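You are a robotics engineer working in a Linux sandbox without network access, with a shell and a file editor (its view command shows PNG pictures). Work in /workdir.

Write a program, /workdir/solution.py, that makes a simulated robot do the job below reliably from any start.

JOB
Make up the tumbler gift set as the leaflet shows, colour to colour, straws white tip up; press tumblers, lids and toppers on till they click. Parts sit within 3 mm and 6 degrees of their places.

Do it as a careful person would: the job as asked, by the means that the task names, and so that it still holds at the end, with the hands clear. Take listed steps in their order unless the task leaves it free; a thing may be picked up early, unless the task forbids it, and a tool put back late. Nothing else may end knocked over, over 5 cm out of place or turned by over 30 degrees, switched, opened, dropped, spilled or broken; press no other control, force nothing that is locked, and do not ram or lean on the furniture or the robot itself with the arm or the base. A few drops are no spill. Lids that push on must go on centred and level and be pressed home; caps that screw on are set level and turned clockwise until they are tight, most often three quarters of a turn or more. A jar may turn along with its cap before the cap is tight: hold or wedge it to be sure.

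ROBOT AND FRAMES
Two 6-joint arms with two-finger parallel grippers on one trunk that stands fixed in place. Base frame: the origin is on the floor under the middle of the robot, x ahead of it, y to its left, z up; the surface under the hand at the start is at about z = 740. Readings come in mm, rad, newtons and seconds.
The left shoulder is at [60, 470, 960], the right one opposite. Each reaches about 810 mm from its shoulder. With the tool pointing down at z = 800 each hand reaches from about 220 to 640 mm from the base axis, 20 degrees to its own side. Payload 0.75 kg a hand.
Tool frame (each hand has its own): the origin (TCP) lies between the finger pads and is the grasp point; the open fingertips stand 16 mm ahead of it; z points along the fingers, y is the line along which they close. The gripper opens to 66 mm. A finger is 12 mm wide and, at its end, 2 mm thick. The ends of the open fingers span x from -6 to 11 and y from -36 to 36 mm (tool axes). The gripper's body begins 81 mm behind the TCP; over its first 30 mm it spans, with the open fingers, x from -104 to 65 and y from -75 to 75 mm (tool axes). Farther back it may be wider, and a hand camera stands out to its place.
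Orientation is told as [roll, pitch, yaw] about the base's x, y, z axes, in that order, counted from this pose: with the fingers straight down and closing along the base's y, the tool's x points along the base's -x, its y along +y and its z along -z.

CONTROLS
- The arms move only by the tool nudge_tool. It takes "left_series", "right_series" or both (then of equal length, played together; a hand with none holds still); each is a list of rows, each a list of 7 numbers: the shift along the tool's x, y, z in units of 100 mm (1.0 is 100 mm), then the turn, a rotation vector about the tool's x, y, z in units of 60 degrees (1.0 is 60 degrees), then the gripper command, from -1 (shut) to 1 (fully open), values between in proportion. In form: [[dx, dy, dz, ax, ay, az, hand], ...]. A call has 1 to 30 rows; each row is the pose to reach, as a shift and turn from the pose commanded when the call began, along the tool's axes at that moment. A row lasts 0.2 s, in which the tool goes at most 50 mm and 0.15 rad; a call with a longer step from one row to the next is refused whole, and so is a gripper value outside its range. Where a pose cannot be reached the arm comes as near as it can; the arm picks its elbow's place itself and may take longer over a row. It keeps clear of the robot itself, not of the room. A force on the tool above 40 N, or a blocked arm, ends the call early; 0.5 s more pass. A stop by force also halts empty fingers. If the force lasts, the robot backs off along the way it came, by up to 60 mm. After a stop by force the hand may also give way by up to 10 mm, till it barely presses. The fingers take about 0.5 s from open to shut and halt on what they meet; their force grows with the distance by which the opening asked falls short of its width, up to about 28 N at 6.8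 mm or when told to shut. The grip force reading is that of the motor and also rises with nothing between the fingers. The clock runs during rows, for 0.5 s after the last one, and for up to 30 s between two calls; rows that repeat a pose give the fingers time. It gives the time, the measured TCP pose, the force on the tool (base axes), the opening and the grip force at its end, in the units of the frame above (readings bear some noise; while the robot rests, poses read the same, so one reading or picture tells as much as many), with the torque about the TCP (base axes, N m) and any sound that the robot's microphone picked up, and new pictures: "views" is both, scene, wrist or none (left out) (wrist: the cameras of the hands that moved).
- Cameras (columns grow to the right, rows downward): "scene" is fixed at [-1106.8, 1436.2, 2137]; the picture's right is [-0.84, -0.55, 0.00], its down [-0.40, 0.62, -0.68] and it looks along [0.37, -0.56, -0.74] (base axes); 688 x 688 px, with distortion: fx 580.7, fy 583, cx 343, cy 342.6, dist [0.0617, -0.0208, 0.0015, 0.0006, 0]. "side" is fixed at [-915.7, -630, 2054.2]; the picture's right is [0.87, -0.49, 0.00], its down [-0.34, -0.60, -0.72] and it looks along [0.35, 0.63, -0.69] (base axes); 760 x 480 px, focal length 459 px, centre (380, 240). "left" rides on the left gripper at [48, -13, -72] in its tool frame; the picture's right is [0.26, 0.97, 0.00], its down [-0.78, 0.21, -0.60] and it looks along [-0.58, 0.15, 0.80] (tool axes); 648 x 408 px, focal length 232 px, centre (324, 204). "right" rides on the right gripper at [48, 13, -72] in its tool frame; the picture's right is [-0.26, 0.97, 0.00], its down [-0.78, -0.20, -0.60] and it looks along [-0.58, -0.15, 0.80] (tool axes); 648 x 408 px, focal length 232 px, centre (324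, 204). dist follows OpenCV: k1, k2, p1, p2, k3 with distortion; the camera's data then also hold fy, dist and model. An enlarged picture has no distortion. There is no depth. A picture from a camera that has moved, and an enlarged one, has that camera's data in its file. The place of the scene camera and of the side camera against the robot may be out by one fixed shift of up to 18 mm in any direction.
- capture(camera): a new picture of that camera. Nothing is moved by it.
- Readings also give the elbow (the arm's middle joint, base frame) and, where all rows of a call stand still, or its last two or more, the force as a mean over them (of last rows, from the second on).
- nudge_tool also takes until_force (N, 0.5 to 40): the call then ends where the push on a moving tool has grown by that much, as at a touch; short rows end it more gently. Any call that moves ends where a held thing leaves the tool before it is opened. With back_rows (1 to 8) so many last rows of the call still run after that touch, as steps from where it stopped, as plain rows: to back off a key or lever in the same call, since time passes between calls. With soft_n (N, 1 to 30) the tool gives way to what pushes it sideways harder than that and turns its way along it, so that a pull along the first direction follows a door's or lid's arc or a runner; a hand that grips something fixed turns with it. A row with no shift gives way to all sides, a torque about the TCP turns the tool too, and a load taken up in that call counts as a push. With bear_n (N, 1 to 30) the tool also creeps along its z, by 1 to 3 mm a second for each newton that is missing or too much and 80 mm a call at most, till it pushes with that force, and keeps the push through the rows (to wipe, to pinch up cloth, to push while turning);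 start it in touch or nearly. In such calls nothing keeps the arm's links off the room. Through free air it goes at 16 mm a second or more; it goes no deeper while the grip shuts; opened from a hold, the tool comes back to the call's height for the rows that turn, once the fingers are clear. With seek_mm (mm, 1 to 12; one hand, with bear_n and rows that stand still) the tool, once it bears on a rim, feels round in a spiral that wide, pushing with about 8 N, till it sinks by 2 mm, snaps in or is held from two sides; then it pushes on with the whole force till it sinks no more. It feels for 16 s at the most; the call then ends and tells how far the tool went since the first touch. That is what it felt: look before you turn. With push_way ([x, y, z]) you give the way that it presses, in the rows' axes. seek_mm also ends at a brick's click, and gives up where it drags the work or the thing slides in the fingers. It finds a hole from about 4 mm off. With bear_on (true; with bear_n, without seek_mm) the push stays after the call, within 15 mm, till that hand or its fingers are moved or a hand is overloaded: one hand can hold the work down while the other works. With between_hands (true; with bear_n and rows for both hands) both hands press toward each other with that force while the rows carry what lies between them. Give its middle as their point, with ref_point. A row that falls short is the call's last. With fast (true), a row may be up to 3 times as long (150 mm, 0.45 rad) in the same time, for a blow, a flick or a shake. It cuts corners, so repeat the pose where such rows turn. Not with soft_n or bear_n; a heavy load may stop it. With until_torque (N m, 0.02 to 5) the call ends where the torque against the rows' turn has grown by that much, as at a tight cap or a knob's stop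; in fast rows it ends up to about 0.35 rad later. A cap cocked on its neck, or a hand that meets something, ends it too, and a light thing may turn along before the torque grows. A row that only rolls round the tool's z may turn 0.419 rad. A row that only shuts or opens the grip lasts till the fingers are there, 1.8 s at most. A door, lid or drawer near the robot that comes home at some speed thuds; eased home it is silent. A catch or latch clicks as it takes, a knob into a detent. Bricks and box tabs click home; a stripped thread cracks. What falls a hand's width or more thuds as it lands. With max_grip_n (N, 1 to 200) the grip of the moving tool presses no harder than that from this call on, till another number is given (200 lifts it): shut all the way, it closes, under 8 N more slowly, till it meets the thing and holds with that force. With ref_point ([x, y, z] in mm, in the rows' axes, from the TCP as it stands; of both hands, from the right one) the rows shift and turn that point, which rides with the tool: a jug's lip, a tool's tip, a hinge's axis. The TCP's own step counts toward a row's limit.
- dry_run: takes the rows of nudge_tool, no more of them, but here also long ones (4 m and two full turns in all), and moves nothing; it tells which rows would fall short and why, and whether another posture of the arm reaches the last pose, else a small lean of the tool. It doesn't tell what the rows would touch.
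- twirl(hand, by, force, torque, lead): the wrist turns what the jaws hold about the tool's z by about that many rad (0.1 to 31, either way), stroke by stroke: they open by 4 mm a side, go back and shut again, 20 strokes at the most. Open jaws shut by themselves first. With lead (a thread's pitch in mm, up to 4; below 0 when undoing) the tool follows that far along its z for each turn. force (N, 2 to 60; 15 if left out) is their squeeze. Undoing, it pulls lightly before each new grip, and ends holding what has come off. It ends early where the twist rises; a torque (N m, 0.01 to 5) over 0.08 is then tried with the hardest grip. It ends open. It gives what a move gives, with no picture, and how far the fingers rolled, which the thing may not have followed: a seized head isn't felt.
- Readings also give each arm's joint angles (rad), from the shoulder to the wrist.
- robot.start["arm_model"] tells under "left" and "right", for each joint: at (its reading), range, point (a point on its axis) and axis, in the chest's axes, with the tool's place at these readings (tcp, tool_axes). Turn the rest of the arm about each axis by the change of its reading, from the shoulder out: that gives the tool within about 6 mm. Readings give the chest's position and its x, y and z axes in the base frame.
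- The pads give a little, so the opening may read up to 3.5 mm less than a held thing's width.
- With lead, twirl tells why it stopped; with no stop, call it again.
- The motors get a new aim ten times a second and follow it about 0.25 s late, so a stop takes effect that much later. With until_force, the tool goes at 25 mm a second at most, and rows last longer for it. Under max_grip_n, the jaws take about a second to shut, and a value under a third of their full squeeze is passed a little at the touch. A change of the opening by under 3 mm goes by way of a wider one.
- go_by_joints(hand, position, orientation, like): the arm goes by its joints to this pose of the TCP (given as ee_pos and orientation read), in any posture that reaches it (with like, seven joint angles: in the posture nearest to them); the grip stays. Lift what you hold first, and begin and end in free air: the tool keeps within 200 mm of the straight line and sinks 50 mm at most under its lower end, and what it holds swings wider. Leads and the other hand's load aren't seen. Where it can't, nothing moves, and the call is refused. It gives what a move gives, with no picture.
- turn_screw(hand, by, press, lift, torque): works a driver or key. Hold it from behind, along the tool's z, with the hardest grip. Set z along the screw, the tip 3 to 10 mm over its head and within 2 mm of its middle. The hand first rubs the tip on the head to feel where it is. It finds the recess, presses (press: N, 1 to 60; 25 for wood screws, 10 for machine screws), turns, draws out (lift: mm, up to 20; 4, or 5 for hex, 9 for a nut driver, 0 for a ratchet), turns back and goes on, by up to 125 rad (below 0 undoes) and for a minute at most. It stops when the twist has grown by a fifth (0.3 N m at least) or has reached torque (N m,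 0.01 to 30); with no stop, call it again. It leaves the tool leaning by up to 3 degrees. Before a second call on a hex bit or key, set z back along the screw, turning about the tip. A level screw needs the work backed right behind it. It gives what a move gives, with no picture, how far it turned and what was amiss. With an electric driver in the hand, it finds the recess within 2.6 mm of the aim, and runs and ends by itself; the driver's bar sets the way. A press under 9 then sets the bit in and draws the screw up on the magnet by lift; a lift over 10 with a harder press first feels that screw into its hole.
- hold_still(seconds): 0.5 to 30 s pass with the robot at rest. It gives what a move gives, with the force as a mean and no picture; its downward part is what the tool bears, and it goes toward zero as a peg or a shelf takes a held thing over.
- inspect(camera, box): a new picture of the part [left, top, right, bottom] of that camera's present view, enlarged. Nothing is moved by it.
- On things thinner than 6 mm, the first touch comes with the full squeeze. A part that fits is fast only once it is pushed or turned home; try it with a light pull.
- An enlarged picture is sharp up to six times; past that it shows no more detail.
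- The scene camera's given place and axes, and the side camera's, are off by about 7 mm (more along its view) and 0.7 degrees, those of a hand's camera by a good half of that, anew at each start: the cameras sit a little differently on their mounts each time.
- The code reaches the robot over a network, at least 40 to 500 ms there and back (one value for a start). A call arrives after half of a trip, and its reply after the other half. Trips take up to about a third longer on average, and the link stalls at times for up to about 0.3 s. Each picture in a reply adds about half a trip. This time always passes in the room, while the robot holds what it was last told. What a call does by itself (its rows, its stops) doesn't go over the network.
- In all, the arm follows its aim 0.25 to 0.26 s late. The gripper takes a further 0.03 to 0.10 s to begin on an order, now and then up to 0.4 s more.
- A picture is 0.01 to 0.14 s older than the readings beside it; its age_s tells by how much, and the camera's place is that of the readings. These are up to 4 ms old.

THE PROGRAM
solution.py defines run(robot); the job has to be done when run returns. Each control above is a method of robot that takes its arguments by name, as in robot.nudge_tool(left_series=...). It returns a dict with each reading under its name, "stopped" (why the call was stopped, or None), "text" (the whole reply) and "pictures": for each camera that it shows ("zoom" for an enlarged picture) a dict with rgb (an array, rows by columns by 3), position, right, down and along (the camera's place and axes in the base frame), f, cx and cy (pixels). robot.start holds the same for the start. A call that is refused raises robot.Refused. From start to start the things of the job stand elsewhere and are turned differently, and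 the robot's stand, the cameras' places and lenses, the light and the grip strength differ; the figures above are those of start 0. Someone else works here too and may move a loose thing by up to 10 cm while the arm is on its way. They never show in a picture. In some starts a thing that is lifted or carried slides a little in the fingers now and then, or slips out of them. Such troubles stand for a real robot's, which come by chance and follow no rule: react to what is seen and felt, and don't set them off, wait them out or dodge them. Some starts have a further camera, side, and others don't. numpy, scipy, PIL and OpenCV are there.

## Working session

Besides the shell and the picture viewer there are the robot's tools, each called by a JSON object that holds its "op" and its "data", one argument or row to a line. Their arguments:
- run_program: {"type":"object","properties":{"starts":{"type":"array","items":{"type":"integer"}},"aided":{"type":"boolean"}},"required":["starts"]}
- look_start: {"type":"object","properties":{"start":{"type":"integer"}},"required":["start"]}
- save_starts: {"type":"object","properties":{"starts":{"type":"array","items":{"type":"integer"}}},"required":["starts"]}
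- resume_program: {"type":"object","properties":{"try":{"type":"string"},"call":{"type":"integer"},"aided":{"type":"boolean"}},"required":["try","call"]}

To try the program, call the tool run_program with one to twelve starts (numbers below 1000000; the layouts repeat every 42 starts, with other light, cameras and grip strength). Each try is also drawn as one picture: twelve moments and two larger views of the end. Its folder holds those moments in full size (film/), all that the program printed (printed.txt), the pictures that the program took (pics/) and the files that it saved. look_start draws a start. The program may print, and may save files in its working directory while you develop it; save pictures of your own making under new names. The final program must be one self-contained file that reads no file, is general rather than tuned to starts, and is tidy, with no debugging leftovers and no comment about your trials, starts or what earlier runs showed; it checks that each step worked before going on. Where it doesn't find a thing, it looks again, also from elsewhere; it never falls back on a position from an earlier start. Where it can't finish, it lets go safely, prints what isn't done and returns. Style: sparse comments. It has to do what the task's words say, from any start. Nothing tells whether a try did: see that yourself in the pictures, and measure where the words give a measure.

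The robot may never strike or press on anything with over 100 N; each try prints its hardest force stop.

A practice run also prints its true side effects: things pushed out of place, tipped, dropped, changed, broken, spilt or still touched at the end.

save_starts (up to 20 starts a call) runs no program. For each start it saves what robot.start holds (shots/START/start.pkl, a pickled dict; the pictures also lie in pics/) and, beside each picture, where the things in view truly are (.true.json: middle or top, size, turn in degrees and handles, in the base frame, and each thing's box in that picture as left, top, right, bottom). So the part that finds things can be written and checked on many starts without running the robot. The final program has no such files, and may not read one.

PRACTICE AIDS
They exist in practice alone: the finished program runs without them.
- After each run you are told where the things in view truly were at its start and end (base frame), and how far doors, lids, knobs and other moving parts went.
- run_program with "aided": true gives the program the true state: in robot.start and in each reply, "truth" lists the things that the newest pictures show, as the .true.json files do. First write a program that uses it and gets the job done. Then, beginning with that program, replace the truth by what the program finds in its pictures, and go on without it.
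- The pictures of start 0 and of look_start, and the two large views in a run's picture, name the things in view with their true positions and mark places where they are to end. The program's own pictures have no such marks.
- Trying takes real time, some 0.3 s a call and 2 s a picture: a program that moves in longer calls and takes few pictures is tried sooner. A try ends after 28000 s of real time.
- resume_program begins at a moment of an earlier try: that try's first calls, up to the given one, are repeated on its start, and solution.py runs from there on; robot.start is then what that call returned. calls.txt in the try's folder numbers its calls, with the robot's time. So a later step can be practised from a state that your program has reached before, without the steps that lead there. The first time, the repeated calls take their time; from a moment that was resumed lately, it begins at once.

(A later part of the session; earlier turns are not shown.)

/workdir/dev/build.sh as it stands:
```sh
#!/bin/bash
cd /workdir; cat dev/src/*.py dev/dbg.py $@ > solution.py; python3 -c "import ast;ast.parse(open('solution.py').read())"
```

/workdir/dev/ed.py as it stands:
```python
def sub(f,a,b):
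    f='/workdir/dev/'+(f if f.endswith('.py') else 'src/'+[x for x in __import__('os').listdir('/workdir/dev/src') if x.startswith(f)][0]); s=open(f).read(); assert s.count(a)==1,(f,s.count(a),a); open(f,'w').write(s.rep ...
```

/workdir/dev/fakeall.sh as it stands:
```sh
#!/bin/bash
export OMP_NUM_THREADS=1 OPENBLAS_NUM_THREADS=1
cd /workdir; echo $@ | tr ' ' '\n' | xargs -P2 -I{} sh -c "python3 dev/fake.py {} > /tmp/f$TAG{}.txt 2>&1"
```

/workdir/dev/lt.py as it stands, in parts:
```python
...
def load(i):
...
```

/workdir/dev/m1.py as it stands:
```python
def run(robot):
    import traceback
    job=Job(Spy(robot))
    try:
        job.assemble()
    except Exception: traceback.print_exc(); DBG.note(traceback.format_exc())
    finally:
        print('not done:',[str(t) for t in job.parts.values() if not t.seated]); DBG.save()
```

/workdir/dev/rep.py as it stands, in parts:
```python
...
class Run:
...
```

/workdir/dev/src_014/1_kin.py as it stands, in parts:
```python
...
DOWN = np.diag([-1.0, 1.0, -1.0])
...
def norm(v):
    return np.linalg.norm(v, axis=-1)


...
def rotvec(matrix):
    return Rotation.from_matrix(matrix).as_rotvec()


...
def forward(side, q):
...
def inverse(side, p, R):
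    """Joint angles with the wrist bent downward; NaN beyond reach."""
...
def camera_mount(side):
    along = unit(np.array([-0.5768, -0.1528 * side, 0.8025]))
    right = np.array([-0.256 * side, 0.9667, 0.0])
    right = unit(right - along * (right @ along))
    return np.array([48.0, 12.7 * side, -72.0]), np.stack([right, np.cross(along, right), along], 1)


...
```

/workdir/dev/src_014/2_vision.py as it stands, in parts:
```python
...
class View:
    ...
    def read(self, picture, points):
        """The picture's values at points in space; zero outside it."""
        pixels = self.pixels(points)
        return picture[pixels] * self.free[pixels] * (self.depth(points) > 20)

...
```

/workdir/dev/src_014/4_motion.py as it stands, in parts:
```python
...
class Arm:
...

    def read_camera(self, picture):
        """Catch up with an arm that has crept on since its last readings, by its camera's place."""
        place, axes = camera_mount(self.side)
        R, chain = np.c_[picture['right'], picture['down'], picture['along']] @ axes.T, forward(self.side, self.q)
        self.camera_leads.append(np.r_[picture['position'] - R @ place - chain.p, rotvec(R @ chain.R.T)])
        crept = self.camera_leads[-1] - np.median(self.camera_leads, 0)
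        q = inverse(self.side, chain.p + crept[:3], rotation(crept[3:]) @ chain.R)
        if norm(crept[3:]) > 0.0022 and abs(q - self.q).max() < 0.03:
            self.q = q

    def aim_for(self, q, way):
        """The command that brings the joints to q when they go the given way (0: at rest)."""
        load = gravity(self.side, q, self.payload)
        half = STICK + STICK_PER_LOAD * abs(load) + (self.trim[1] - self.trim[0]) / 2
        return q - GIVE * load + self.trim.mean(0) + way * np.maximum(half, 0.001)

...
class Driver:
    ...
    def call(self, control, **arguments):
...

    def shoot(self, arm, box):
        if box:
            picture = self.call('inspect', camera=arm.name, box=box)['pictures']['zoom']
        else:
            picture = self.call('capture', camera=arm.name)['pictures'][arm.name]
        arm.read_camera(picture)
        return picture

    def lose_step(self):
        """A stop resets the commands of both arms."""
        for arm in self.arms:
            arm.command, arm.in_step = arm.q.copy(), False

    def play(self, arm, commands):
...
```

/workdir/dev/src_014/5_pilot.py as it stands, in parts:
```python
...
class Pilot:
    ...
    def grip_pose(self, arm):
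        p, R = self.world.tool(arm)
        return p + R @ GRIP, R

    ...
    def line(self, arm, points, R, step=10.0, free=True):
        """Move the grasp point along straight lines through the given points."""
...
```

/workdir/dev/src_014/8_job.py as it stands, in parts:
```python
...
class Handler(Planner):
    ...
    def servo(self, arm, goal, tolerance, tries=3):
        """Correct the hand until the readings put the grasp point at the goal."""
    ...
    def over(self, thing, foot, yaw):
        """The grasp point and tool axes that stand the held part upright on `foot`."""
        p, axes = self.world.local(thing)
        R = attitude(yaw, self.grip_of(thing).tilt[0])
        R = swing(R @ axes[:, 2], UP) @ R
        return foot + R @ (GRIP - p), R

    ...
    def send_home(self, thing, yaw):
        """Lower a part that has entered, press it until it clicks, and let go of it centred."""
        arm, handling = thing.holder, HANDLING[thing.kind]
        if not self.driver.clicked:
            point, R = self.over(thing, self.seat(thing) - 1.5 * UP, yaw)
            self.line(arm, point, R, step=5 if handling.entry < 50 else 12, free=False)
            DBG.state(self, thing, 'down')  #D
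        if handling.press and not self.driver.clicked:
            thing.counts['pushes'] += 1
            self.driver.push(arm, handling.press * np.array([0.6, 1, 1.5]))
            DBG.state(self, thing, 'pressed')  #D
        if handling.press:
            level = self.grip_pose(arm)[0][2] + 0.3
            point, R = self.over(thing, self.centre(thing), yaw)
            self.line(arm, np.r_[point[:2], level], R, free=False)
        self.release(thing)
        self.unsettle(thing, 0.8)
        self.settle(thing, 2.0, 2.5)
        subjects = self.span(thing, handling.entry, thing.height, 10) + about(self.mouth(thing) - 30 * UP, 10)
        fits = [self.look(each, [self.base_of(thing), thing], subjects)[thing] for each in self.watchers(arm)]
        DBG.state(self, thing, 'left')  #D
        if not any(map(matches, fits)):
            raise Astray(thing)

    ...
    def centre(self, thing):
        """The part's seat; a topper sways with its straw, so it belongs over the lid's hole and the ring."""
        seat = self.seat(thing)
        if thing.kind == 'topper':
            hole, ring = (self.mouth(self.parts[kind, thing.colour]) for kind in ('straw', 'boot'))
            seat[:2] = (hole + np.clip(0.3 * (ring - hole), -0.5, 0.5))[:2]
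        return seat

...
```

```bash
cd /workdir; export OMP_NUM_THREADS=1 OPENBLAS_NUM_THREADS=1; K=1.1 python3 dev/rep.py 014_10 339 342; cat > /tmp/d.py <<'E'
import sys; sys.argv=['x']
exec(open('/workdir/dev/rep.py').read().split("if __name__")[0])
r=Run('014_10')
for n in list(range(335,344))+list(range(484,489))+list(range(498,504))+list(range(510,515)):
    name,k,o=r.log[n-1]
    if 'left_ee_pos' in o: print(n,name,list(k)[0],len(next(iter(k.values()))),o['left_ee_pos'],o['left_orientation'],o['right_ee_pos'],o['time_s'])
    else: p=next(iter(o['pictures'].values())); print(n,name,k,np.round(p['position'],1),np.round(p['along'],4),p.get('age_s'))
E
python3 /tmp/d.py
```

```text
339 [('pink lid', Fit(seen=81, share=np.float64(1.0), surprise=np.float64(7.143420042547909))), ('pink straw', Fit(seen=36, share=np.float64(0.9444444444444444), surprise=np.float64(0.30759811734626796)))]
342 [('pink lid', Fit(seen=79, share=np.float64(0.02531645569620253), surprise=np.float64(0.18215778154825069))), ('pink straw', Fit(seen=28, share=np.float64(0.8928571428571429), surprise=np.float64(15.749439225661058)))]
335 inspect {'camera': 'left', 'box': [237, 141, 408, 249]} [ 412.9  221.2 1047.5] [ 0.47 -0.79 -0.4 ] 0.025
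336 nudge_tool left_series 16 [312.4, 130.4, 968.1] [0.218, -0.325, -0.541] [519.3, 11.9, 1100.1] 722.5
337 nudge_tool left_series 15 [288.2, -22.2, 1000.8] [-0.033, -0.885, 0.032] [519.3, 11.7, 1100.2] 726.2
338 inspect {'camera': 'right', 'box': [66, 0, 421, 224]} [ 438.7  -22.6 1108.1] [ 0.92  0.38 -0.05] 0.025
339 inspect {'camera': 'left', 'box': [249, 114, 406, 213]} [ 208.4  -34.8 1008.4] [ 0.99  0.15 -0.07] 0.036
340 nudge_tool right_series 7 [288.0, -24.7, 1000.7] [-0.044, -0.883, 0.031] [522.7, 12.4, 1082.2] 729.7
341 inspect {'camera': 'right', 'box': [64, 0, 432, 232]} [ 442.2  -21.6 1089.1] [ 0.93  0.38 -0.04] 0.044
342 inspect {'camera': 'left', 'box': [263, 118, 401, 205]} [ 208.5  -34.6 1008.3] [ 0.99  0.15 -0.07] 0.035
343 nudge_tool left_series 3 [288.0, -24.5, 1000.6] [-0.044, -0.883, 0.029] [522.6, 12.3, 1082.2] 732.8
484 nudge_tool right_series 5 [403.1, 226.0, 1049.3] [0.005, -0.529, -1.032] [500.5, 91.0, 970.7] 1048.9
485 nudge_tool right_series 5 [403.2, 226.0, 1049.4] [0.005, -0.529, -1.032] [500.1, 89.7, 968.9] 1050.8
486 nudge_tool right_series 4 [403.2, 226.0, 1049.4] [0.005, -0.529, -1.032] [500.1, 89.9, 970.8] 1052.3
487 nudge_tool right_series 3 [403.2, 226.0, 1049.4] [0.005, -0.529, -1.032] [499.4, 89.6, 970.0] 1053.9
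488 nudge_tool right_series 10 [403.2, 226.0, 1049.5] [0.005, -0.529, -1.032] [497.5, 89.2, 1009.8] 1056.7
498 nudge_tool left_series 4 [501.3, 91.6, 964.4] [0.001, -0.356, -0.679] [339.2, -497.6, 1051.9] 1075.0
499 nudge_tool left_series 4 [504.0, 92.1, 964.0] [0.007, -0.362, -0.683] [339.2, -497.6, 1051.9] 1076.6
500 nudge_tool left_series 5 [503.5, 91.0, 964.3] [0.0, -0.364, -0.679] [339.1, -497.6, 1051.9] 1078.6
501 nudge_tool left_series 4 [503.1, 91.9, 965.3] [0.001, -0.353, -0.681] [339.1, -497.6, 1051.9] 1080.2
502 nudge_tool left_series 3 [503.4, 92.2, 965.4] [0.004, -0.354, -0.682] [339.1, -497.6, 1051.9] 1081.7
503 nudge_tool left_series 10 [503.8, 92.5, 1007.8] [0.007, -0.354, -0.683] [339.1, -497.8, 1051.8] 1084.6
510 inspect {'camera': 'left', 'box': [153, 53, 500, 272]} [ 446.   124.1 1011.9] [ 0.74 -0.4  -0.54] 0.04
511 nudge_tool left_series 5 [503.1, 91.3, 965.6] [0.002, -0.363, -0.679] [339.0, -497.9, 1051.9] 1096.0
512 nudge_tool left_series 4 [503.7, 92.5, 968.5] [0.0, -0.353, -0.681] [339.0, -497.9, 1051.9] 1097.7
513 nudge_tool left_series 3 [505.1, 92.6, 968.9] [0.005, -0.358, -0.683] [339.0, -497.9, 1051.9] 1099.2
514 nudge_tool left_series 10 [505.3, 92.8, 1010.3] [0.007, -0.356, -0.684] [338.9, -497.9, 1051.9] 1102.1
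```

View /workdir/pics/m.png

```text
The path /workdir/pics/m.png does not exist. Please provide a valid path.
```

```bash
cd /workdir; ls; ls pics | head; mkdir -p pics; export OMP_NUM_THREADS=1 OPENBLAS_NUM_THREADS=1; K=1.1 python3 dev/rep.py 014_10 339 342 >/dev/null; cat > /tmp/d.py <<'E'
import sys; sys.argv=['x']
exec(open('/workdir/dev/rep.py').read().split("if __name__")[0])
np.set_printoptions(precision=4,suppress=True,linewidth=200)
r=Run('014_10')
for n in (335,339,342):
    d=pickle.loads(r.looks[n]); print(n,d['arms'][0]['q'])
    p=next(iter(r.log[n-1][2]['pictures'].values())); place,axes=camera_mount(-1); R=np.c_[p['right'],p['down'],p['along']]@axes.T; print('   cam q',inverse(-1,p['position']-R@place,R))
for n in (333,337,340,343):
    o=r.log[n-1][2]; R = Rotation.from_euler('xyz', o['left_orientation']).as_matrix() @ DOWN; print(n,inverse(-1,np.array(o['left_ee_pos']),R),o['left_joint angles'])
E
python3 /tmp/d.py
```

```text
dev
lay.py
pics
runs
shots
solution.py
start0
a.png
b.png
m1.png
335 [ 0.5571  0.2069  1.5533  0.3719  0.9716 -0.7923]
   cam q [ 0.5592  0.2248  1.5376  0.3731  0.9691 -0.7929]
339 [ 1.4171  0.5163  1.2585 -0.9092  1.3038  1.6548]
   cam q [ 1.4083  0.5244  1.2606 -0.912   1.2891  1.6573]
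342 [ 1.422   0.5281  1.2499 -0.9091  1.3057  1.6599]
   cam q [ 1.408   0.5238  1.2618 -0.9122  1.2884  1.6572]
333 [ 0.5571  0.2069  1.5533  0.3719  0.9716 -0.7923] [0.557, 0.208, 0.0, 1.552, 0.372, 0.974, -0.792]
337 [ 1.422   0.5276  1.2512 -0.9102  1.3171  1.6614] [1.422, 0.529, 0.0, 1.25, -0.909, 1.318, 1.66]
340 [ 1.422   0.5281  1.2499 -0.9091  1.3057  1.6599] [1.422, 0.527, 0.0, 1.251, -0.909, 1.304, 1.66]
343 [ 1.4218  0.5263  1.2532 -0.9095  1.3031  1.6599] [1.422, 0.527, 0.0, 1.253, -0.909, 1.304, 1.66]
```

```bash
cd /workdir; ls pics; export OMP_NUM_THREADS=1 OPENBLAS_NUM_THREADS=1; cat > /tmp/d.py <<'E'
import sys; sys.argv=['x']
exec(open('/workdir/dev/rep.py').read().split("if __name__")[0])
np.set_printoptions(precision=2,suppress=True,linewidth=200)
for run in ('014_10','014_1','014_2','014_5','014_7','014_9'):
  r=Run(run)
  for h,sd in(('left',-1),('right',1)):
    L=[];Rs=[];ns=[]
    for n,(name,k,o) in enumerate(r.log,1):
        if 'left_ee_pos' in o: last=o
        elif k.get('camera')==h:
            p=next(iter(o['pictures'].values())); place,axes=camera_mount(sd); R=np.c_[p['right'],p['down'],p['along']]@axes.T
            R0=Rotation.from_euler('xyz', last[h+'_orientation']).as_matrix() @ DOWN
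            L.append(np.r_[p['position']-R@place-last[h+'_ee_pos'],1000*rotvec(R@R0.T)]);Rs.append(R0);ns.append(n)
    L=np.array(L);Rs=np.array(Rs); c=L-np.median(L,0); a=norm(c[:,3:])
    T=np.c_[np.einsum('nji,nj->ni',Rs,L[:,:3]),np.einsum('nji,nj->ni',Rs,L[:,3:])]
    print(run,h,len(L),'med',np.median(L,0),'mad',np.median(abs(c),0),'tool mad',np.median(abs(T-np.median(T,0)),0),'>2.2:',[(n,round(x,1),round(y,1)) for n,x,y in zip(ns,a,norm(c[:,:3])) if x>2.2][:12])
E
python3 /tmp/d.py | sed 's/np.float64//g'
```

```text
a.png
b.png
m1.png
014_10 left 119 med [ 4.51 -1.46 -3.96 -0.81 -0.2  -1.47] mad [0.53 1.19 0.85 0.45 0.5  0.56] tool mad [0.38 0.15 0.18 0.57 0.66 0.49] >2.2: [(59, (6.3), (2.4)), (87, (4.9), (2.1)), (101, (2.4), (0.6)), (139, (3.2), (8.4)), (168, (3.4), (3.9)), (204, (3.3), (1.3)), (311, (4.0), (1.5)), (339, (12.0), (3.4)), (350, (2.5), (0.8)), (352, (3.8), (3.5)), (390, (2.3), (6.4)), (403, (3.3), (5.4))]
014_10 right 98 med [ 0.02 -0.74  0.35 -0.54 -0.47 -1.4 ] mad [0.15 0.21 0.15 0.45 0.5  0.52] tool mad [0.2  0.1  0.21 0.54 0.61 0.39] >2.2: [(30, (3.0), (0.5)), (36, (2.7), (0.7)), (117, (3.6), (0.5)), (226, (5.0), (0.9)), (259, (3.9), (0.7)), (320, (2.3), (0.1)), (332, (4.9), (1.2)), (478, (8.8), (1.3))]
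014_1 left 133 med [-0.08  1.34 -0.33  1.05 -0.01 -0.07] mad [0.15 0.16 0.15 0.61 0.62 0.55] tool mad [0.44 0.17 0.15 0.65 0.61 0.57] >2.2: [(7, (2.5), (0.8)), (11, (3.0), (1.0)), (82, (3.1), (0.6)), (87, (3.7), (0.6)), (104, (4.5), (1.1)), (149, (3.7), (0.8)), (162, (5.1), (0.6)), (185, (6.4), (1.5)), (187, (4.4), (1.0)), (190, (7.8), (1.2)), (232, (2.6), (0.5)), (237, (4.4), (0.7))]
014_1 right 67 med [ 0.09 -0.64  0.44  0.98  0.17 -0.18] mad [0.15 0.19 0.16 0.54 0.48 0.62] tool mad [0.15 0.17 0.13 0.66 0.45 0.55] >2.2: [(40, (4.1), (0.6)), (59, (2.3), (0.3)), (114, (2.3), (0.3)), (168, (10.0), (1.9)), (363, (4.4), (0.8))]
014_2 left 100 med [ 0.9   0.91 -0.4   0.48 -0.5  -0.09] mad [0.11 0.23 0.12 0.53 0.45 0.46] tool mad [0.58 0.31 0.22 0.48 0.55 0.42] >2.2: [(5, (4.3), (0.6)), (221, (2.4), (0.2)), (246, (2.5), (0.4)), (294, (4.6), (0.5)), (365, (2.2), (0.4)), (394, (2.2), (1.2))]
014_2 right 103 med [-0.28 -0.75  0.48  0.79 -0.36  0.04] mad [0.17 0.18 0.14 0.45 0.44 0.51] tool mad [0.26 0.17 0.18 0.58 0.61 0.36] >2.2: [(40, (2.7), (0.6)), (75, (2.5), (0.6)), (234, (4.5), (0.7)), (288, (4.6), (0.8)), (409, (7.4), (1.7)), (411, (4.9), (0.3)), (442, (3.6), (1.1))]
014_5 left 137 med [-1.18 -0.63 -0.24 -0.51 -0.24 -1.18] mad [0.14 0.2  0.13 0.46 0.5  0.41] tool mad [0.3  0.12 0.14 0.53 0.54 0.45] >2.2: [(80, (4.1), (0.5)), (91, (2.9), (0.4)), (143, (2.4), (0.8)), (253, (2.3), (0.7)), (387, (2.3), (0.2)), (513, (3.1), (0.7))]
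014_5 right 70 med [-0.28  0.02  0.34 -0.33 -0.07 -0.98] mad [0.13 0.15 0.18 0.41 0.49 0.52] tool mad [0.13 0.11 0.16 0.53 0.4  0.47] >2.2: [(368, (2.5), (0.6)), (409, (3.1), (0.2)), (467, (3.1), (0.4))]
014_7 left 93 med [-0.73 -0.95 -0.33 -0.61  0.77 -1.14] mad [0.11 0.16 0.1  0.58 0.41 0.57] tool mad [0.21 0.2  0.14 0.61 0.47 0.53] >2.2: [(69, (2.4), (0.5)), (101, (3.9), (0.6)), (108, (2.8), (0.4)), (110, (2.4), (0.5)), (141, (2.4), (0.5)), (228, (2.4), (0.6)), (351, (2.3), (0.3)), (378, (2.4), (0.7)), (467, (3.6), (0.4))]
014_7 right 104 med [-0.66 -0.03  0.32 -0.56  0.66 -1.22] mad [0.15 0.18 0.16 0.45 0.48 0.63] tool mad [0.2  0.14 0.14 0.58 0.61 0.6 ] >2.2: [(63, (2.4), (0.4)), (78, (2.7), (0.4)), (97, (3.0), (0.5)), (139, (2.7), (0.2)), (211, (11.1), (1.3)), (238, (4.9), (0.8)), (319, (4.3), (0.5)), (323, (2.3), (0.3)), (326, (3.8), (0.8))]
014_9 left 137 med [-0.89 -0.68 -0.19 -0.55  0.63  0.51] mad [0.16 0.17 0.13 0.58 0.56 0.38] tool mad [0.37 0.16 0.13 0.74 0.63 0.3 ] >2.2: [(5, (3.8), (0.6)), (9, (2.2), (0.5)), (19, (4.3), (0.6)), (80, (5.5), (1.7)), (116, (3.5), (0.3)), (134, (3.2), (1.2)), (142, (7.4), (1.2)), (199, (3.2), (0.8)), (223, (3.1), (0.8)), (250, (5.7), (1.0)), (308, (2.2), (0.8)), (335, (4.1), (0.4))]
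014_9 right 69 med [-0.44  0.03  0.34 -0.39  0.59  0.35] mad [0.12 0.19 0.15 0.62 0.4  0.57] tool mad [0.15 0.08 0.12 0.68 0.52 0.38] >2.2: [(119, (5.7), (1.5)), (175, (3.3), (0.7)), (202, (6.7), (1.2)), (286, (5.8), (0.5)), (379, (2.3), (0.3)), (457, (3.1), (0.6)), (471, (4.7), (1.1)), (484, (2.4), (0.4))]
```

```bash
cd /workdir; export OMP_NUM_THREADS=1 OPENBLAS_NUM_THREADS=1; cat > /tmp/d.py <<'E'
exec(open('/workdir/dev/lib.py').read())
np.set_printoptions(precision=1,suppress=True,linewidth=200)
for n in range(30):
    s=pickle.load(open(f'shots/{n}/start.pkl','rb')); out=[]
    for h,sd in(('left',-1),('right',1)):
        p=s['pictures'][h]; place,axes=camera_mount(sd); R=np.c_[p['right'],p['down'],p['along']]@axes.T
        R0=Rotation.from_euler('xyz', s[h+'_orientation']).as_matrix() @ DOWN
        out+=[R0.T@(p['position']-R@place-s[h+'_ee_pos']),1000*rotvec(R0.T@R),round(p['f'],1)]
    print(n,*out)
E
python3 /tmp/d.py; grep -n "camera_mount" -A8 dev/src/1_kin.py; grep -n "def sheet" -A10 dev/lib.py
```

```text
0 [ 1.2 -1.1  0.3] [0.5 2.1 0.4] 231.7 [ 0.5  0.6 -0.7] [ 0.5 -0.1 -0. ] 231.7
1 [0.1 1.3 0.1] [-0.8  0.1  0.1] 231.7 [-0.1 -0.4 -0.6] [-1.1  0.3 -0.1] 231.7
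2 [-1.1  0.5  0.4] [ 0.4 -0.1 -0.6] 231.7 [ 0.  -0.5 -0.7] [-0.5 -0.2 -0.5] 231.7
3 [ 0.7  0.9 -0.1] [ 1.7 -0.3  1.4] 231.7 [-0.1 -0.1 -0.5] [0.4 1.1 2. ] 231.7
4 [-0.1 -1.2  0.2] [ 2.9  0.8 -0.8] 231.7 [ 0.7 -0.3 -0.4] [2.  2.2 0.1] 231.7
5 [ 1.3 -1.   0.3] [ 0.1 -1.2 -0. ] 231.7 [ 0.4  0.4 -0.6] [0.9 0.1 1. ] 231.7
6 [-1.1  0.2 -0. ] [-0.5 -0.1  0.2] 231.7 [ 0.5 -0.1 -0.7] [-0.7 -0.6 -0.6] 231.7
7 [ 0.4 -1.1  0.1] [-0.1  0.3  1.3] 231.7 [ 0.6  0.2 -1. ] [1.2 0.7 1.6] 231.7
8 [ 2.  -0.2  0.4] [1.9 0.9 1.3] 231.7 [-0.1  0.7 -0.7] [ 0.8 -0.2  0.9] 231.7
9 [ 0.8 -0.9  0.2] [ 1.2  0.1 -1. ] 231.7 [ 0.4  0.6 -0.4] [0.6 1.1 0.2] 231.7
10 [-4.2  2.   5.6] [0.3 0.5 1.7] 231.7 [ 0.2 -0.3 -0.5] [ 0.7 -0.3  1.8] 231.7
11 [-0.6  0.5  0.1] [-0.3 -0.  -1.4] 231.7 [ 0.3 -0.2 -0.3] [ 0.9 -0.  -1.3] 231.7
12 [-0.7 -1.3  0.2] [ 1.  -1.2  1. ] 231.7 [ 0.7 -0.1 -0.6] [2.1 1.4 0.5] 231.7
13 [ 0.2 -1.6  0.2] [-1.7 -0.6  2.3] 231.7 [ 0.8  0.  -0.6] [-1.5 -0.1  1.7] 231.7
14 [ 0.7 -1.2  0.3] [ 0.2 -1.4  0.3] 231.7 [ 0.6  0.4 -0.5] [-0.3 -0.9  0. ] 231.7
15 [-0.9 -0.8  0.2] [-0.1  0.8 -2. ] 231.7 [ 0.5 -0.5 -0.4] [ 1.9 -0.7 -1.9] 231.7
16 [-0.2 -1.1  0.1] [0.1 2.  1.6] 231.7 [ 0.7  0.2 -0.9] [ 0.3 -1.   0.8] 231.7
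17 [0.1 0.7 0.2] [ 1.   1.4 -2.3] 231.7 [ 0.4 -0.4 -0.2] [ 0.2  1.3 -0.7] 231.7
18 [ 0.9 -1.1  0.3] [-0.5 -1.  -1.2] 231.7 [ 0.7  0.4 -0.7] [ 0.4 -1.  -0.4] 231.7
19 [1.2 1.  0.3] [ 0.9 -0.1 -0.3] 231.7 [-0.3  0.1 -0.6] [ 1.2 -1.9 -0.3] 231.7
20 [1.6 0.2 0.3] [ 0.1 -1.  -2.2] 231.7 [ 0.2  0.7 -0.6] [-0.3 -0.5 -2.4] 231.7
21 [ 0.6 -1.4  0.4] [-0.4 -0.5  0.9] 231.7 [ 0.4  0.3 -0.9] [-2.  -1.3 -0.6] 231.7
22 [-0.6  0.9  0.4] [-0.2  0.  -0.9] 231.7 [ 0.1 -0.3 -0.7] [ 0.2 -0.4  1.1] 231.7
23 [-1.1 -0.9  0.3] [ 2.1 -1.2 -0.3] 231.7 [ 0.7 -0.3 -0.6] [ 1.1 -1.  -1.3] 231.7
24 [ 0.9 -1.   0. ] [-0.1  0.6  1.1] 231.7 [ 0.4  0.5 -0.5] [ 0.3  0.3 -0.5] 231.7
25 [0.5 0.8 0.1] [-0.4  0.  -0.2] 231.7 [-0.2  0.2 -0.5] [ 1.1 -0.  -0.9] 231.7
26 [ 1.5 -0.4  0.4] [-0.1  1.3  0.2] 231.7 [ 0.4  0.7 -0.6] [-0.1  1.3 -0.8] 231.7
27 [ 0.9 -1.2  0.1] [ 0.1 -1.7  1.4] 231.7 [ 0.5  0.2 -0.6] [-0.3 -1.4  2.6] 231.7
28 [-0.6 -1.3  0.4] [ 1.1  1.9 -0. ] 231.7 [ 0.9  0.1 -0.4] [ 2.3  2.9 -1.7] 231.7
29 [-0.1  1.3  0.3] [-0.7 -0.9  1.5] 231.7 [-0.  -0.1 -0.5] [-0.3 -0.1  2.2] 231.7
151:def camera_mount(side):
152-    along = unit(np.array([-0.5768, -0.1528 * side, 0.8025]))
153-    right = np.array([-0.256 * side, 0.9667, 0.0])
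154-    right = unit(right - along * (right @ along))
155-    return np.array([48.0, 12.7 * side, -72.0]), np.stack([right, np.cross(along, right), along], 1)
156-
157-
158-# Cross-sections of a finger (x from, x to, y from, y to, z) and the hand's blocks, in tool axes.
159-FINGER = np.array([[-2, 8, 0, 2.5, 16], [-12.5, 15, 2.5, 15, -14], [-23, 32, 5, 24, -42],
26:def sheet(ims,cols=2,out='/workdir/pics/m.png'):
27-    ims=ims+[np.zeros_like(ims[0])]*(-len(ims)%cols)
28-    cv2.imwrite(out,np.vstack([np.hstack(ims[i:i+cols]) for i in range(0,len(ims),cols)]))
```

```bash
cd /workdir; df -h . /tmp; du -sh runs shots dev; ls -la pics; grep -n "camera_mount" dev/src/* dev/*.py | cut -c1-170; cat > /tmp/d.py <<'E'
import sys; sys.argv=['x']
exec(open('/workdir/dev/rep.py').read().split("if __name__")[0])
np.set_printoptions(precision=1,suppress=True,linewidth=200)
for run in ('014_10','014_1','014_2','014_5','014_7','014_9','014_11','014_12'):
    r=Run(run); d=pickle.loads(r.looks[max(r.looks)]); x=d['x']; print(run,x[10:13],x[13:16]*1000,x[32:35],x[35:38]*1000)
E
python3 /tmp/d.py
```

```text
Filesystem      Size  Used Avail Use% Mounted on
/dev/vda        252G  6.2G   75G   8% /
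/dev/vda        252G  6.2G   75G   8% /
4.5G	runs
172M	shots
1.9M	dev
total 8252
drwxr-xr-x 2 agent agent    4096 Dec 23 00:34 .
drwxr-xr-x 7 agent agent    4096 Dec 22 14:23 ..
-rw-r--r-- 1 agent agent 3725093 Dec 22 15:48 a.png
-rw-r--r-- 1 agent agent 2635996 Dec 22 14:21 b.png
-rw-r--r-- 1 agent agent 2076610 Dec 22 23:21 m1.png
dev/src/1_kin.py:151:def camera_mount(side):
dev/src/2_vision.py:302:        place, axes = camera_mount(arm.side)
dev/src/4_motion.py:37:        place, axes = camera_mount(self.side)
dev/src/5_pilot.py:162:        q = self.world.joints(arm, point - reach[:, None] * ray - R @ camera_mount(arm.side)[0], R)
dev/old5.py:197:            q = self.world.joints(arm, eye - R @ camera_mount(arm.side)[0], R)
014_10 [ 4.2 -0.6 -9.6] [ 3.   7.3 -0.1] [-0.5 -4.3  0.4] [-1.2 -5.6  1.8]
014_1 [4.  2.9 0.1] [ 5.2  6.3 -3.7] [ 2.8  3.1 -4.6] [2.1 6.2 1.7]
014_2 [-7.  -0.4  6.9] [-5.7  2.8 -0.5] [-3.7 -0.3  0.2] [-3.9  4.  -2.3]
014_5 [ 0.2 -2.2  2.5] [ 3.1 -0.1 -2.1] [-0.9  0.7 -1.8] [ 6.5 -0.6  0.8]
014_7 [ 2.8 -1.1 -8.4] [-1.4  1.8 -2.2] [ 4.1  1.6 -4.3] [ 8.2 -6.   3.7]
014_9 [1.9 2.9 3.7] [ 4.7 -1.8 -4.5] [ 1.8  3.5 -5.6] [-3.6 -2.2  3.5]
014_11 [ 2.6 -0.7 -1.2] [ 4.2 -5.4  1.5] [ 3.1 -1.4 -4. ] [-1.9  3.9  2.2]
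014_12 [ 3.  -1.4  5. ] [8.8 2.7 1.3] [-0.2 -0.4 -5.6] [-2.3 -2.3 -5.1]
```

```bash
cd /workdir; grep -n "m.png" dev/lib.py; export OMP_NUM_THREADS=1 OPENBLAS_NUM_THREADS=1; cat > /tmp/e.py <<'E'
exec(open('/workdir/dev/ed.py').read())
s=open('/workdir/dev/src/4_motion.py').read()
a=s.index("    def read_camera(self, picture):"); b=s.index("    def aim_for(")
sub('4',s[a:b],'''    def has_crept(self, picture):
        """Whether the camera's axes show that the arm has moved on since its last readings."""
        R = np.c_[picture['right'], picture['down'], picture['along']] @ camera_mount(self.side)[1].T
        self.camera_leads.append(rotvec(R @ forward(self.side, self.q).R.T))
        return norm(self.camera_leads[-1] - np.median(self.camera_leads, 0)) > 0.003

''')
a=s.index("    def shoot(self, arm, box):"); b=s.index("    def lose_step(")
sub('4',s[a:b],'''    def shoot(self, arm, box):
        """A picture taken with the arm at rest where its readings say."""
        for _ in range(2):
            if box:
                picture = self.call('inspect', camera=arm.name, box=box)['pictures']['zoom']
            else:
                picture = self.call('capture', camera=arm.name)['pictures'][arm.name]
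            if not arm.has_crept(picture):
                break
            self.play(arm, arm.command)
        return picture

''')
E
python3 /tmp/e.py; sed -n 1,192p dev/src/1_kin.py
```

```text
2:if os.path.exists("/workdir/pics/m.png"): os.remove("/workdir/pics/m.png")
26:def sheet(ims,cols=2,out='/workdir/pics/m.png'):
"""Make up the tumbler gift set: boots, tumblers, lids, straws and toppers, colour to colour.

One Kalman filter holds the arms' calibration and the pose of every part. It is fed by fitting
the parts' outlines to the pictures of the hand cameras, and every grasp and fit is steered by it.
"""
import itertools
from collections import Counter, namedtuple
from contextlib import contextmanager

import cv2
import numpy as np
from scipy import ndimage
from scipy.spatial import cKDTree
from scipy.spatial.transform import Rotation

# ---------------------------------------------------------------- geometry (mm, rad, N)

TABLE = 740.0
TRAY_FLOOR = 744.0
UP = np.array([0.0, 0.0, 1.0])
DOWN = np.diag([-1.0, 1.0, -1.0])
DEG = np.pi / 180


def norm(v):
    return np.linalg.norm(v, axis=-1)


def unit(v):
    return v / np.maximum(norm(v), 1e-9)[..., None]


def ramp(x, low, high):
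    return np.clip((x - low) / (high - low), 0, 1)


def rotation(vector):
    return Rotation.from_rotvec(vector).as_matrix()


def rotvec(matrix):
    return Rotation.from_matrix(matrix).as_rotvec()


def spin(axis, angle):
    angle = np.asarray(angle, float)
    i, j = (axis + 1) % 3, (axis + 2) % 3
    m = np.zeros(angle.shape + (3, 3))
    m[..., axis, axis] = 1
    m[..., i, i] = m[..., j, j] = np.cos(angle)
    m[..., j, i] = np.sin(angle)
    m[..., i, j] = -np.sin(angle)
    return m


def swing(a, b):
    """The least rotation that takes direction a to direction b."""
    axis = np.cross(a, b)
    return rotation(unit(axis) * np.arctan2(norm(axis), a @ b))


def bearing(v):
    return np.arctan2(v[..., 1], v[..., 0])


def wrapped(angle, period=2 * np.pi):
    return (angle + period / 2) % period - period / 2


def frame(axis):
    """Axes whose z is the given direction and whose y is level."""
    return spin(2, bearing(axis)) @ spin(1, np.arccos(np.clip(axis[..., 2], -1, 1)))


def attitude(yaw, tilt):
    """Tool axes with level jaws; a positive tilt leans the hand towards its camera."""
    return spin(2, yaw) @ spin(1, -np.asarray(tilt)) @ DOWN


def carried(twists, arm):
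    """Twists (6 by n) told about a point that lies `arm` farther on."""
    moved = twists.copy()
    moved[:3] += np.cross(twists[3:].T, arm).T
    return moved


# ---------------------------------------------------------------- the arms

UPPER_ARM, FOREARM, HAND = np.hypot(300, 59.55), 300.0, 199.8
CRANK = np.arctan2(59.55, 300)
LOWEST = np.array([-3.0, -1.75, 0.1, -2.95, 0.24, -2.95])
HIGHEST = np.array([3.0, 1.2, 3.05, 2.95, 2.12, 2.95])
GRIP = np.array([3.5, 0.0, 12.0])

Chain = namedtuple('Chain', 'p R elbow wrist axes')


def shoulder(side):
    return np.array([60.0, -470.0 * side, 960.0])


def forward(side, q):
    waist = spin(2, side * q[..., 0])
    elbow = shoulder(side) + (waist @ spin(1, q[..., 1] + CRANK))[..., 2] * UPPER_ARM
    forearm = waist @ spin(1, q[..., 1] + q[..., 2])
    wrist = elbow + forearm[..., 2] * FOREARM
    rolled = forearm @ spin(2, side * q[..., 3])
    R = rolled @ spin(1, q[..., 4]) @ spin(2, side * q[..., 5])
    axes = np.stack([side * waist[..., 2], waist[..., 1], waist[..., 1],
                     side * forearm[..., 2], rolled[..., 1], side * R[..., 2]], -2)
    return Chain(wrist + R[..., 2] * HAND, R, elbow, wrist, axes)


def inverse(side, p, R):
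    """Joint angles with the wrist bent downward; NaN beyond reach."""
    d = p - R[..., 2] * HAND - shoulder(side)
    span = norm(d)
    span = np.where((span > 60) & (span < UPPER_ARM + FOREARM - 0.2), span, np.nan)
    heading = bearing(d)
    slope = np.arctan2(norm(d[..., :2]), d[..., 2])
    upper = slope - np.arccos((UPPER_ARM ** 2 + span ** 2 - FOREARM ** 2) / (2 * UPPER_ARM * span))
    fore = slope + np.arccos((FOREARM ** 2 + span ** 2 - UPPER_ARM ** 2) / (2 * FOREARM * span))
    m = np.swapaxes(spin(2, heading) @ spin(1, fore), -1, -2) @ R
    return np.stack([side * heading, upper - CRANK, fore - upper + CRANK,
                     side * np.arctan2(m[..., 1, 2], m[..., 0, 2]),
                     np.arccos(np.clip(m[..., 2, 2], -1, 1)),
                     side * np.arctan2(m[..., 2, 1], -m[..., 2, 0])], -1)


def within_limits(q):
    return ((q >= LOWEST) & (q <= HIGHEST)).all(-1)


def levers(side, chain, point):
    """How a point of the hand moves with each joint (... by 6 by 3)."""
    base = np.broadcast_to(shoulder(side), chain.p.shape)
    pivots = np.stack([base, base, chain.elbow] + [chain.wrist] * 3, -2)
    return np.cross(chain.axes, point[..., None, :] - pivots)


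def gravity(side, q, payload=0.0):
    """Torque of the arm's weight about each joint, in N m."""
    chain = forward(side, q)
    hand = chain.wrist + chain.R @ np.array([-15.0, 0.0, 90.0])
    masses = ((0.8, (shoulder(side) + 2 * chain.elbow) / 3, 2),
              (0.74, 0.4 * chain.elbow + 0.6 * chain.wrist, 3), (0.7, hand, 6), (payload, chain.p, 6))
    return sum(-0.00981 * kg * levers(side, chain, centre)[..., 2] * (np.arange(6) < joints)
               for kg, centre, joints in masses)


def camera_mount(side):
    along = unit(np.array([-0.5768, -0.1528 * side, 0.8025]))
    right = np.array([-0.256 * side, 0.9667, 0.0])
    right = unit(right - along * (right @ along))
    return np.array([48.0, 12.7 * side, -72.0]), np.stack([right, np.cross(along, right), along], 1)


# Cross-sections of a finger (x from, x to, y from, y to, z) and the hand's blocks, in tool axes.
FINGER = np.array([[-2, 8, 0, 2.5, 16], [-12.5, 15, 2.5, 15, -14], [-23, 32, 5, 24, -42],
                   [-27, 29, 4, 25, -55], [-23, 18, 3, 26, -81]])
FINGER_EDGES = (((-1.81, 0, 16), (-12.31, 2.88, -14), (-1, -1, 0)),
                ((-1.81, 0, 16), (7.9, 0, 15.9), (0, -1, 1)),
                ((7.87, 2.36, 16), (12.06, 10.61, -4), (1, 1, 1)))


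def hand_blocks(side):
    return (((-30, 25), (-75, 75), (-105, -81)), ((-30, 25), (-30, 30), (-210, -105)),
            ((-106, -60), (-24, 24), (-135, -92)), ((-60, -30), (-15, 15), (-135, -105)),
            ((25, 66), (13 * side - 12, 13 * side + 12), (-98, -68)))


def finger_hulls(gap):
    rings = [[[(x, k * (gap / 2 + y), s[4]) for x in s[:2] for y in s[2:4]] for s in FINGER] for k in (1, -1)]
    return [np.array(a + b) for finger in rings for a, b in zip(finger, finger[1:])]


def finger_points(gap):
    heights = np.r_[np.arange(16, -15, -5), np.arange(-24, -82, -9)]
    sections = np.stack([np.interp(-heights, -FINGER[:, 4], column) for column in FINGER.T], 1)
    return np.array([(x, k * (gap / 2 + y), s[4]) for s in sections for k in (1, -1)
                     for x, y in ((s[0], s[2]), (s[1], s[2]), (s[0], s[3]), (s[1], s[3]),
                                  (s[:2].mean(), s[3]))])


def block_points(side):
    points = []
    for block in hand_blocks(side):
        ticks = [np.linspace(a, b, int((b - a) / 20) + 2) for a, b in block]
        points += [p for p in itertools.product(*ticks) if any(c in ends for c, ends in zip(p, block))]
    return np.array(points)
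```

```bash
cd /workdir; export OMP_NUM_THREADS=1 OPENBLAS_NUM_THREADS=1; cat > /tmp/e.py <<'E'
exec(open('/workdir/dev/ed.py').read())
sub('8','''            level = self.grip_pose(arm)[0][2] + 0.3
            point, R = self.over(thing, self.centre(thing), yaw)
            self.line(arm, np.r_[point[:2], level], R, free=False)
''','''            point, R = self.over(thing, self.centre(thing), yaw)
            point[2] = self.grip_pose(arm)[0][2] + 0.3
            self.line(arm, point, R, free=False)
            if thing.kind == 'topper':
                self.servo(arm, lambda: (point, R), 0.9, 2)
''')
E
python3 /tmp/e.py; dev/fakeall.sh 16 17; grep -e MISHAP -e END -e LIMIT -e Error /tmp/f16.txt /tmp/f17.txt; dev/build.sh dev/m1.py; cp -r dev/src dev/src_015
```

```text
/tmp/f16.txt:END 16 423 716 60 []
/tmp/f17.txt:END 17 458 782 129 []
```

{"op": "run_program", "data": {
  "starts": [16,17,18,19,20,21,22,24,28,10,0,23]
}}

```text
start 16: the simulator could not run this start; take another

start 17: the program ran to its end; ended at 1602 s after 631 calls; force stops 0; side effects: none; picture: runs/015_start17/film.png
truly, at the start (base frame, mm): gift stand middle [529.0, 104.0, 755.0], turned -88.0 degrees; pink boot middle [422.0, 355.0, 757.0], turned 85.0 degrees; pink straw middle [439.0, -219.0, 826.0], turned -87.0 degrees; teal boot middle [522.0, 355.0, 757.0], turned 84.0 degrees; teal straw middle [533.0, -214.0, 826.0], turned -87.0 degrees; purple boot middle [334.0, 391.0, 757.0], turned -7.0 degrees; purple straw middle [344.0, -223.0, 826.0], turned -87.0 degrees; pink skinny tumbler middle [584.0, 488.0, 805.0], turned -23.0 degrees; pink straw lid middle [368.0, -311.0, 749.0], turned -90.0 degrees; pink straw topper middle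 [307.0, 80.0, 752.0], turned -134.0 degrees; teal skinny tumbler middle [327.0, 210.0, 805.0], turned 76.0 degrees; teal straw lid middle [516.0, -96.0, 753.0], turned -150.0 degrees; teal straw topper middle [380.0, -10.0, 752.0], turned 85.0 degrees; purple skinny tumbler middle [407.0, 517.0, 805.0], turned 1.0 degrees; purple straw lid middle [419.0, -159.0, 753.0], turned 99.0 degrees; purple straw topper middle [369.0, -397.0, 752.0], turned 106.0 degrees
truly, at the end (base frame, mm): gift stand middle [529.0, 104.0, 755.0], turned -88.0 degrees; pink boot middle [533.0, 190.0, 775.0], turned 94.0 degrees; pink straw middle [533.0, 189.0, 861.0], turned -82.0 degrees; teal boot middle [534.0, 104.0, 775.0], turned 57.0 degrees; teal straw middle [534.0, 104.0, 861.0], turned 123.0 degrees; purple boot middle [537.0, 18.0, 775.0], turned 41.0 degrees; purple straw middle [538.0, 18.0, 861.0], turned -177.0 degrees; pink skinny tumbler middle [533.0, 190.0, 831.0], turned -125.0 degrees; pink straw lid middle [533.0, 190.0, 897.0], turned 18.0 degrees; pink straw topper middle [533.0, 190.0, 946.0], turned -105.0 degrees; teal skinny tumbler middle [534.0, 104.0, 831.0], turned 95.0 degrees; teal straw lid middle [534.0, 104.0, 897.0], turned -84.0 degrees; teal straw topper middle [534.0, 104.0, 946.0], turned 105.0 degrees; purple skinny tumbler middle [537.0, 18.0, 831.0], turned -11.0 degrees; purple straw lid middle [537.0, 18.0, 897.0], turned -174.0 degrees; purple straw topper middle [537.0, 18.0, 946.0], turned -117.0 degrees
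not done: []
calls 631 wall 3337 sim 1602.0

start 18: the simulator could not run this start; take another

start 19: the simulator could not run this start; take another

start 20: the simulator could not run this start; take another

start 21: the simulator could not run this start; take another

start 22: the program ran to its end; ended at 1247 s after 570 calls; force stops 0; side effects: none; picture: runs/015_start22/film.png
truly, at the start (base frame, mm): gift stand middle [475.0, 200.0, 755.0], turned -90.0 degrees; pink boot middle [349.0, 235.0, 753.0], turned -115.0 degrees; pink straw middle [435.0, -126.0, 826.0], turned -90.0 degrees; teal boot middle [580.0, 206.0, 753.0], turned 7.0 degrees; teal straw middle [530.0, -126.0, 826.0], turned -90.0 degrees; purple boot middle [383.0, 416.0, 757.0], turned -70.0 degrees; purple straw middle [340.0, -126.0, 826.0], turned -90.0 degrees; pink skinny tumbler middle [542.0, 612.0, 805.0], turned 117.0 degrees; pink straw lid middle [286.0, 147.0, 749.0], turned 78.0 degrees; pink straw topper middle [494.0, -222.0, 752.0], turned -14.0 degrees; teal skinny tumbler middle [583.0, 296.0, 805.0], turned 5.0 degrees; teal straw lid middle [379.0, -224.0, 749.0], turned 37.0 degrees; teal straw topper middle [393.0, -82.0, 756.0], turned -67.0 degrees; purple skinny tumbler middle [518.0, 402.0, 809.0], turned -107.0 degrees; purple straw lid middle [516.0, -64.0, 753.0], turned 91.0 degrees; purple straw topper middle [336.0, 71.0, 752.0], turned 73.0 degrees
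truly, at the end (base frame, mm): gift stand middle [475.0, 200.0, 755.0], turned -90.0 degrees; pink boot middle [482.0, 285.0, 775.0], turned -143.0 degrees; pink straw middle [482.0, 284.0, 861.0], turned -30.0 degrees; teal boot middle [480.0, 201.0, 775.0], turned -32.0 degrees; teal straw middle [479.0, 201.0, 861.0], turned 10.0 degrees; purple boot middle [481.0, 113.0, 775.0], turned -69.0 degrees; purple straw middle [480.0, 113.0, 861.0], turned -72.0 degrees; pink skinny tumbler middle [482.0, 285.0, 831.0], turned 68.0 degrees; pink straw lid middle [482.0, 285.0, 897.0], turned 109.0 degrees; pink straw topper middle [482.0, 285.0, 946.0], turned 96.0 degrees; teal skinny tumbler middle [480.0, 201.0, 831.0], turned -5.0 degrees; teal straw lid middle [480.0, 201.0, 897.0], turned 97.0 degrees; teal straw topper middle [480.0, 201.0, 946.0], turned -37.0 degrees; purple skinny tumbler middle [481.0, 113.0, 831.0], turned -138.0 degrees; purple straw lid middle [481.0, 113.0, 897.0], turned 123.0 degrees; purple straw topper middle [480.0, 113.0, 946.0], turned 83.0 degrees
not done: []
calls 570 wall 2884 sim 1247.3

start 24: the simulator could not run this start; take another

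start 28: the program ran to its end; ended at 1241 s after 548 calls; force stops 0; side effects: none; picture: runs/015_start28/film.png
truly, at the start (base frame, mm): gift stand middle [436.0, 100.0, 755.0], turned 111.0 degrees; pink boot middle [344.0, 394.0, 757.0], turned 12.0 degrees; pink straw middle [442.0, -221.0, 826.0], turned -90.0 degrees; teal boot middle [530.0, 314.0, 757.0], turned -90.0 degrees; teal straw middle [537.0, -220.0, 826.0], turned -90.0 degrees; purple boot middle [442.0, 382.0, 757.0], turned -29.0 degrees; purple straw middle [347.0, -222.0, 826.0], turned -90.0 degrees; pink skinny tumbler middle [291.0, 501.0, 805.0], turned -3.0 degrees; pink straw lid middle [520.0, -148.0, 753.0], turned -85.0 degrees; pink straw topper middle [478.0, -277.0, 752.0], turned -134.0 degrees; teal skinny tumbler middle [563.0, 492.0, 805.0], turned 158.0 degrees; teal straw lid middle [476.0, -364.0, 749.0], turned -35.0 degrees; teal straw topper middle [271.0, -27.0, 752.0], turned -23.0 degrees; purple skinny tumbler middle [544.0, 407.0, 809.0], turned 179.0 degrees; purple straw lid middle [597.0, -269.0, 751.0], turned -162.0 degrees; purple straw topper middle [400.0, -409.0, 752.0], turned 115.0 degrees
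truly, at the end (base frame, mm): gift stand middle [435.0, 100.0, 755.0], turned 111.0 degrees; pink boot middle [462.0, 18.0, 775.0], turned -106.0 degrees; pink straw middle [462.0, 19.0, 861.0], turned -120.0 degrees; teal boot middle [430.0, 99.0, 775.0], turned -68.0 degrees; teal straw middle [429.0, 99.0, 861.0], turned 10.0 degrees; purple boot middle [398.0, 177.0, 775.0], turned -39.0 degrees; purple straw middle [399.0, 177.0, 861.0], turned 20.0 degrees; pink skinny tumbler middle [462.0, 18.0, 831.0], turned -94.0 degrees; pink straw lid middle [462.0, 18.0, 897.0], turned -5.0 degrees; pink straw topper middle [461.0, 17.0, 946.0], turned -35.0 degrees; teal skinny tumbler middle [430.0, 99.0, 831.0], turned 48.0 degrees; teal straw lid middle [430.0, 99.0, 897.0], turned 66.0 degrees; teal straw topper middle [429.0, 99.0, 946.0], turned 87.0 degrees; purple skinny tumbler middle [398.0, 177.0, 831.0], turned 139.0 degrees; purple straw lid middle [398.0, 177.0, 897.0], turned 157.0 degrees; purple straw topper middle [398.0, 177.0, 946.0], turned -166.0 degrees
not done: []
calls 548 wall 2797 sim 1240.8

start 10: the simulator could not run this start; take another

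start 0: the simulator could not run this start; take another

start 23: the program ran to its end; ended at 1688 s after 674 calls; force stops 0; side effects: none; picture: runs/015_start23/film.png
truly, at the start (base frame, mm): gift stand middle [527.0, 134.0, 755.0], turned -91.0 degrees; pink boot middle [500.0, 555.0, 753.0], turned -32.0 degrees; pink straw middle [501.0, -176.0, 826.0], turned -92.0 degrees; teal boot middle [543.0, 362.0, 757.0], turned -180.0 degrees; teal straw middle [596.0, -179.0, 826.0], turned -92.0 degrees; purple boot middle [402.0, 355.0, 757.0], turned -9.0 degrees; purple straw middle [406.0, -174.0, 826.0], turned -92.0 degrees; pink skinny tumbler middle [694.0, 496.0, 805.0], turned 74.0 degrees; pink straw lid middle [635.0, 252.0, 749.0], turned 92.0 degrees; pink straw topper middle [350.0, -263.0, 752.0], turned 97.0 degrees; teal skinny tumbler middle [481.0, 457.0, 809.0], turned -81.0 degrees; teal straw lid middle [403.0, 161.0, 749.0], turned -116.0 degrees; teal straw topper middle [437.0, -82.0, 756.0], turned 89.0 degrees; purple skinny tumbler middle [410.0, 261.0, 805.0], turned -74.0 degrees; purple straw lid middle [516.0, -61.0, 753.0], turned -111.0 degrees; purple straw topper middle [498.0, -316.0, 752.0], turned -61.0 degrees
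truly, at the end (base frame, mm): gift stand middle [527.0, 134.0, 755.0], turned -91.0 degrees; pink boot middle [535.0, 220.0, 775.0], turned 6.0 degrees; pink straw middle [536.0, 221.0, 861.0], turned 103.0 degrees; teal boot middle [533.0, 135.0, 775.0], turned 161.0 degrees; teal straw middle [533.0, 135.0, 861.0], turned -2.0 degrees; purple boot middle [532.0, 47.0, 775.0], turned 51.0 degrees; purple straw middle [533.0, 48.0, 861.0], turned -91.0 degrees; pink skinny tumbler middle [535.0, 220.0, 831.0], turned 33.0 degrees; pink straw lid middle [535.0, 220.0, 897.0], turned 21.0 degrees; pink straw topper middle [534.0, 218.0, 946.0], turned -18.0 degrees; teal skinny tumbler middle [533.0, 135.0, 831.0], turned -119.0 degrees; teal straw lid middle [533.0, 135.0, 897.0], turned -116.0 degrees; teal straw topper middle [533.0, 135.0, 946.0], turned 111.0 degrees; purple skinny tumbler middle [532.0, 47.0, 831.0], turned -65.0 degrees; purple straw lid middle [532.0, 47.0, 897.0], turned -54.0 degrees; purple straw topper middle [533.0, 48.0, 946.0], turned 60.0 degrees
the pink topper is not where it was
not done: []
calls 674 wall 3407 sim 1687.4
```

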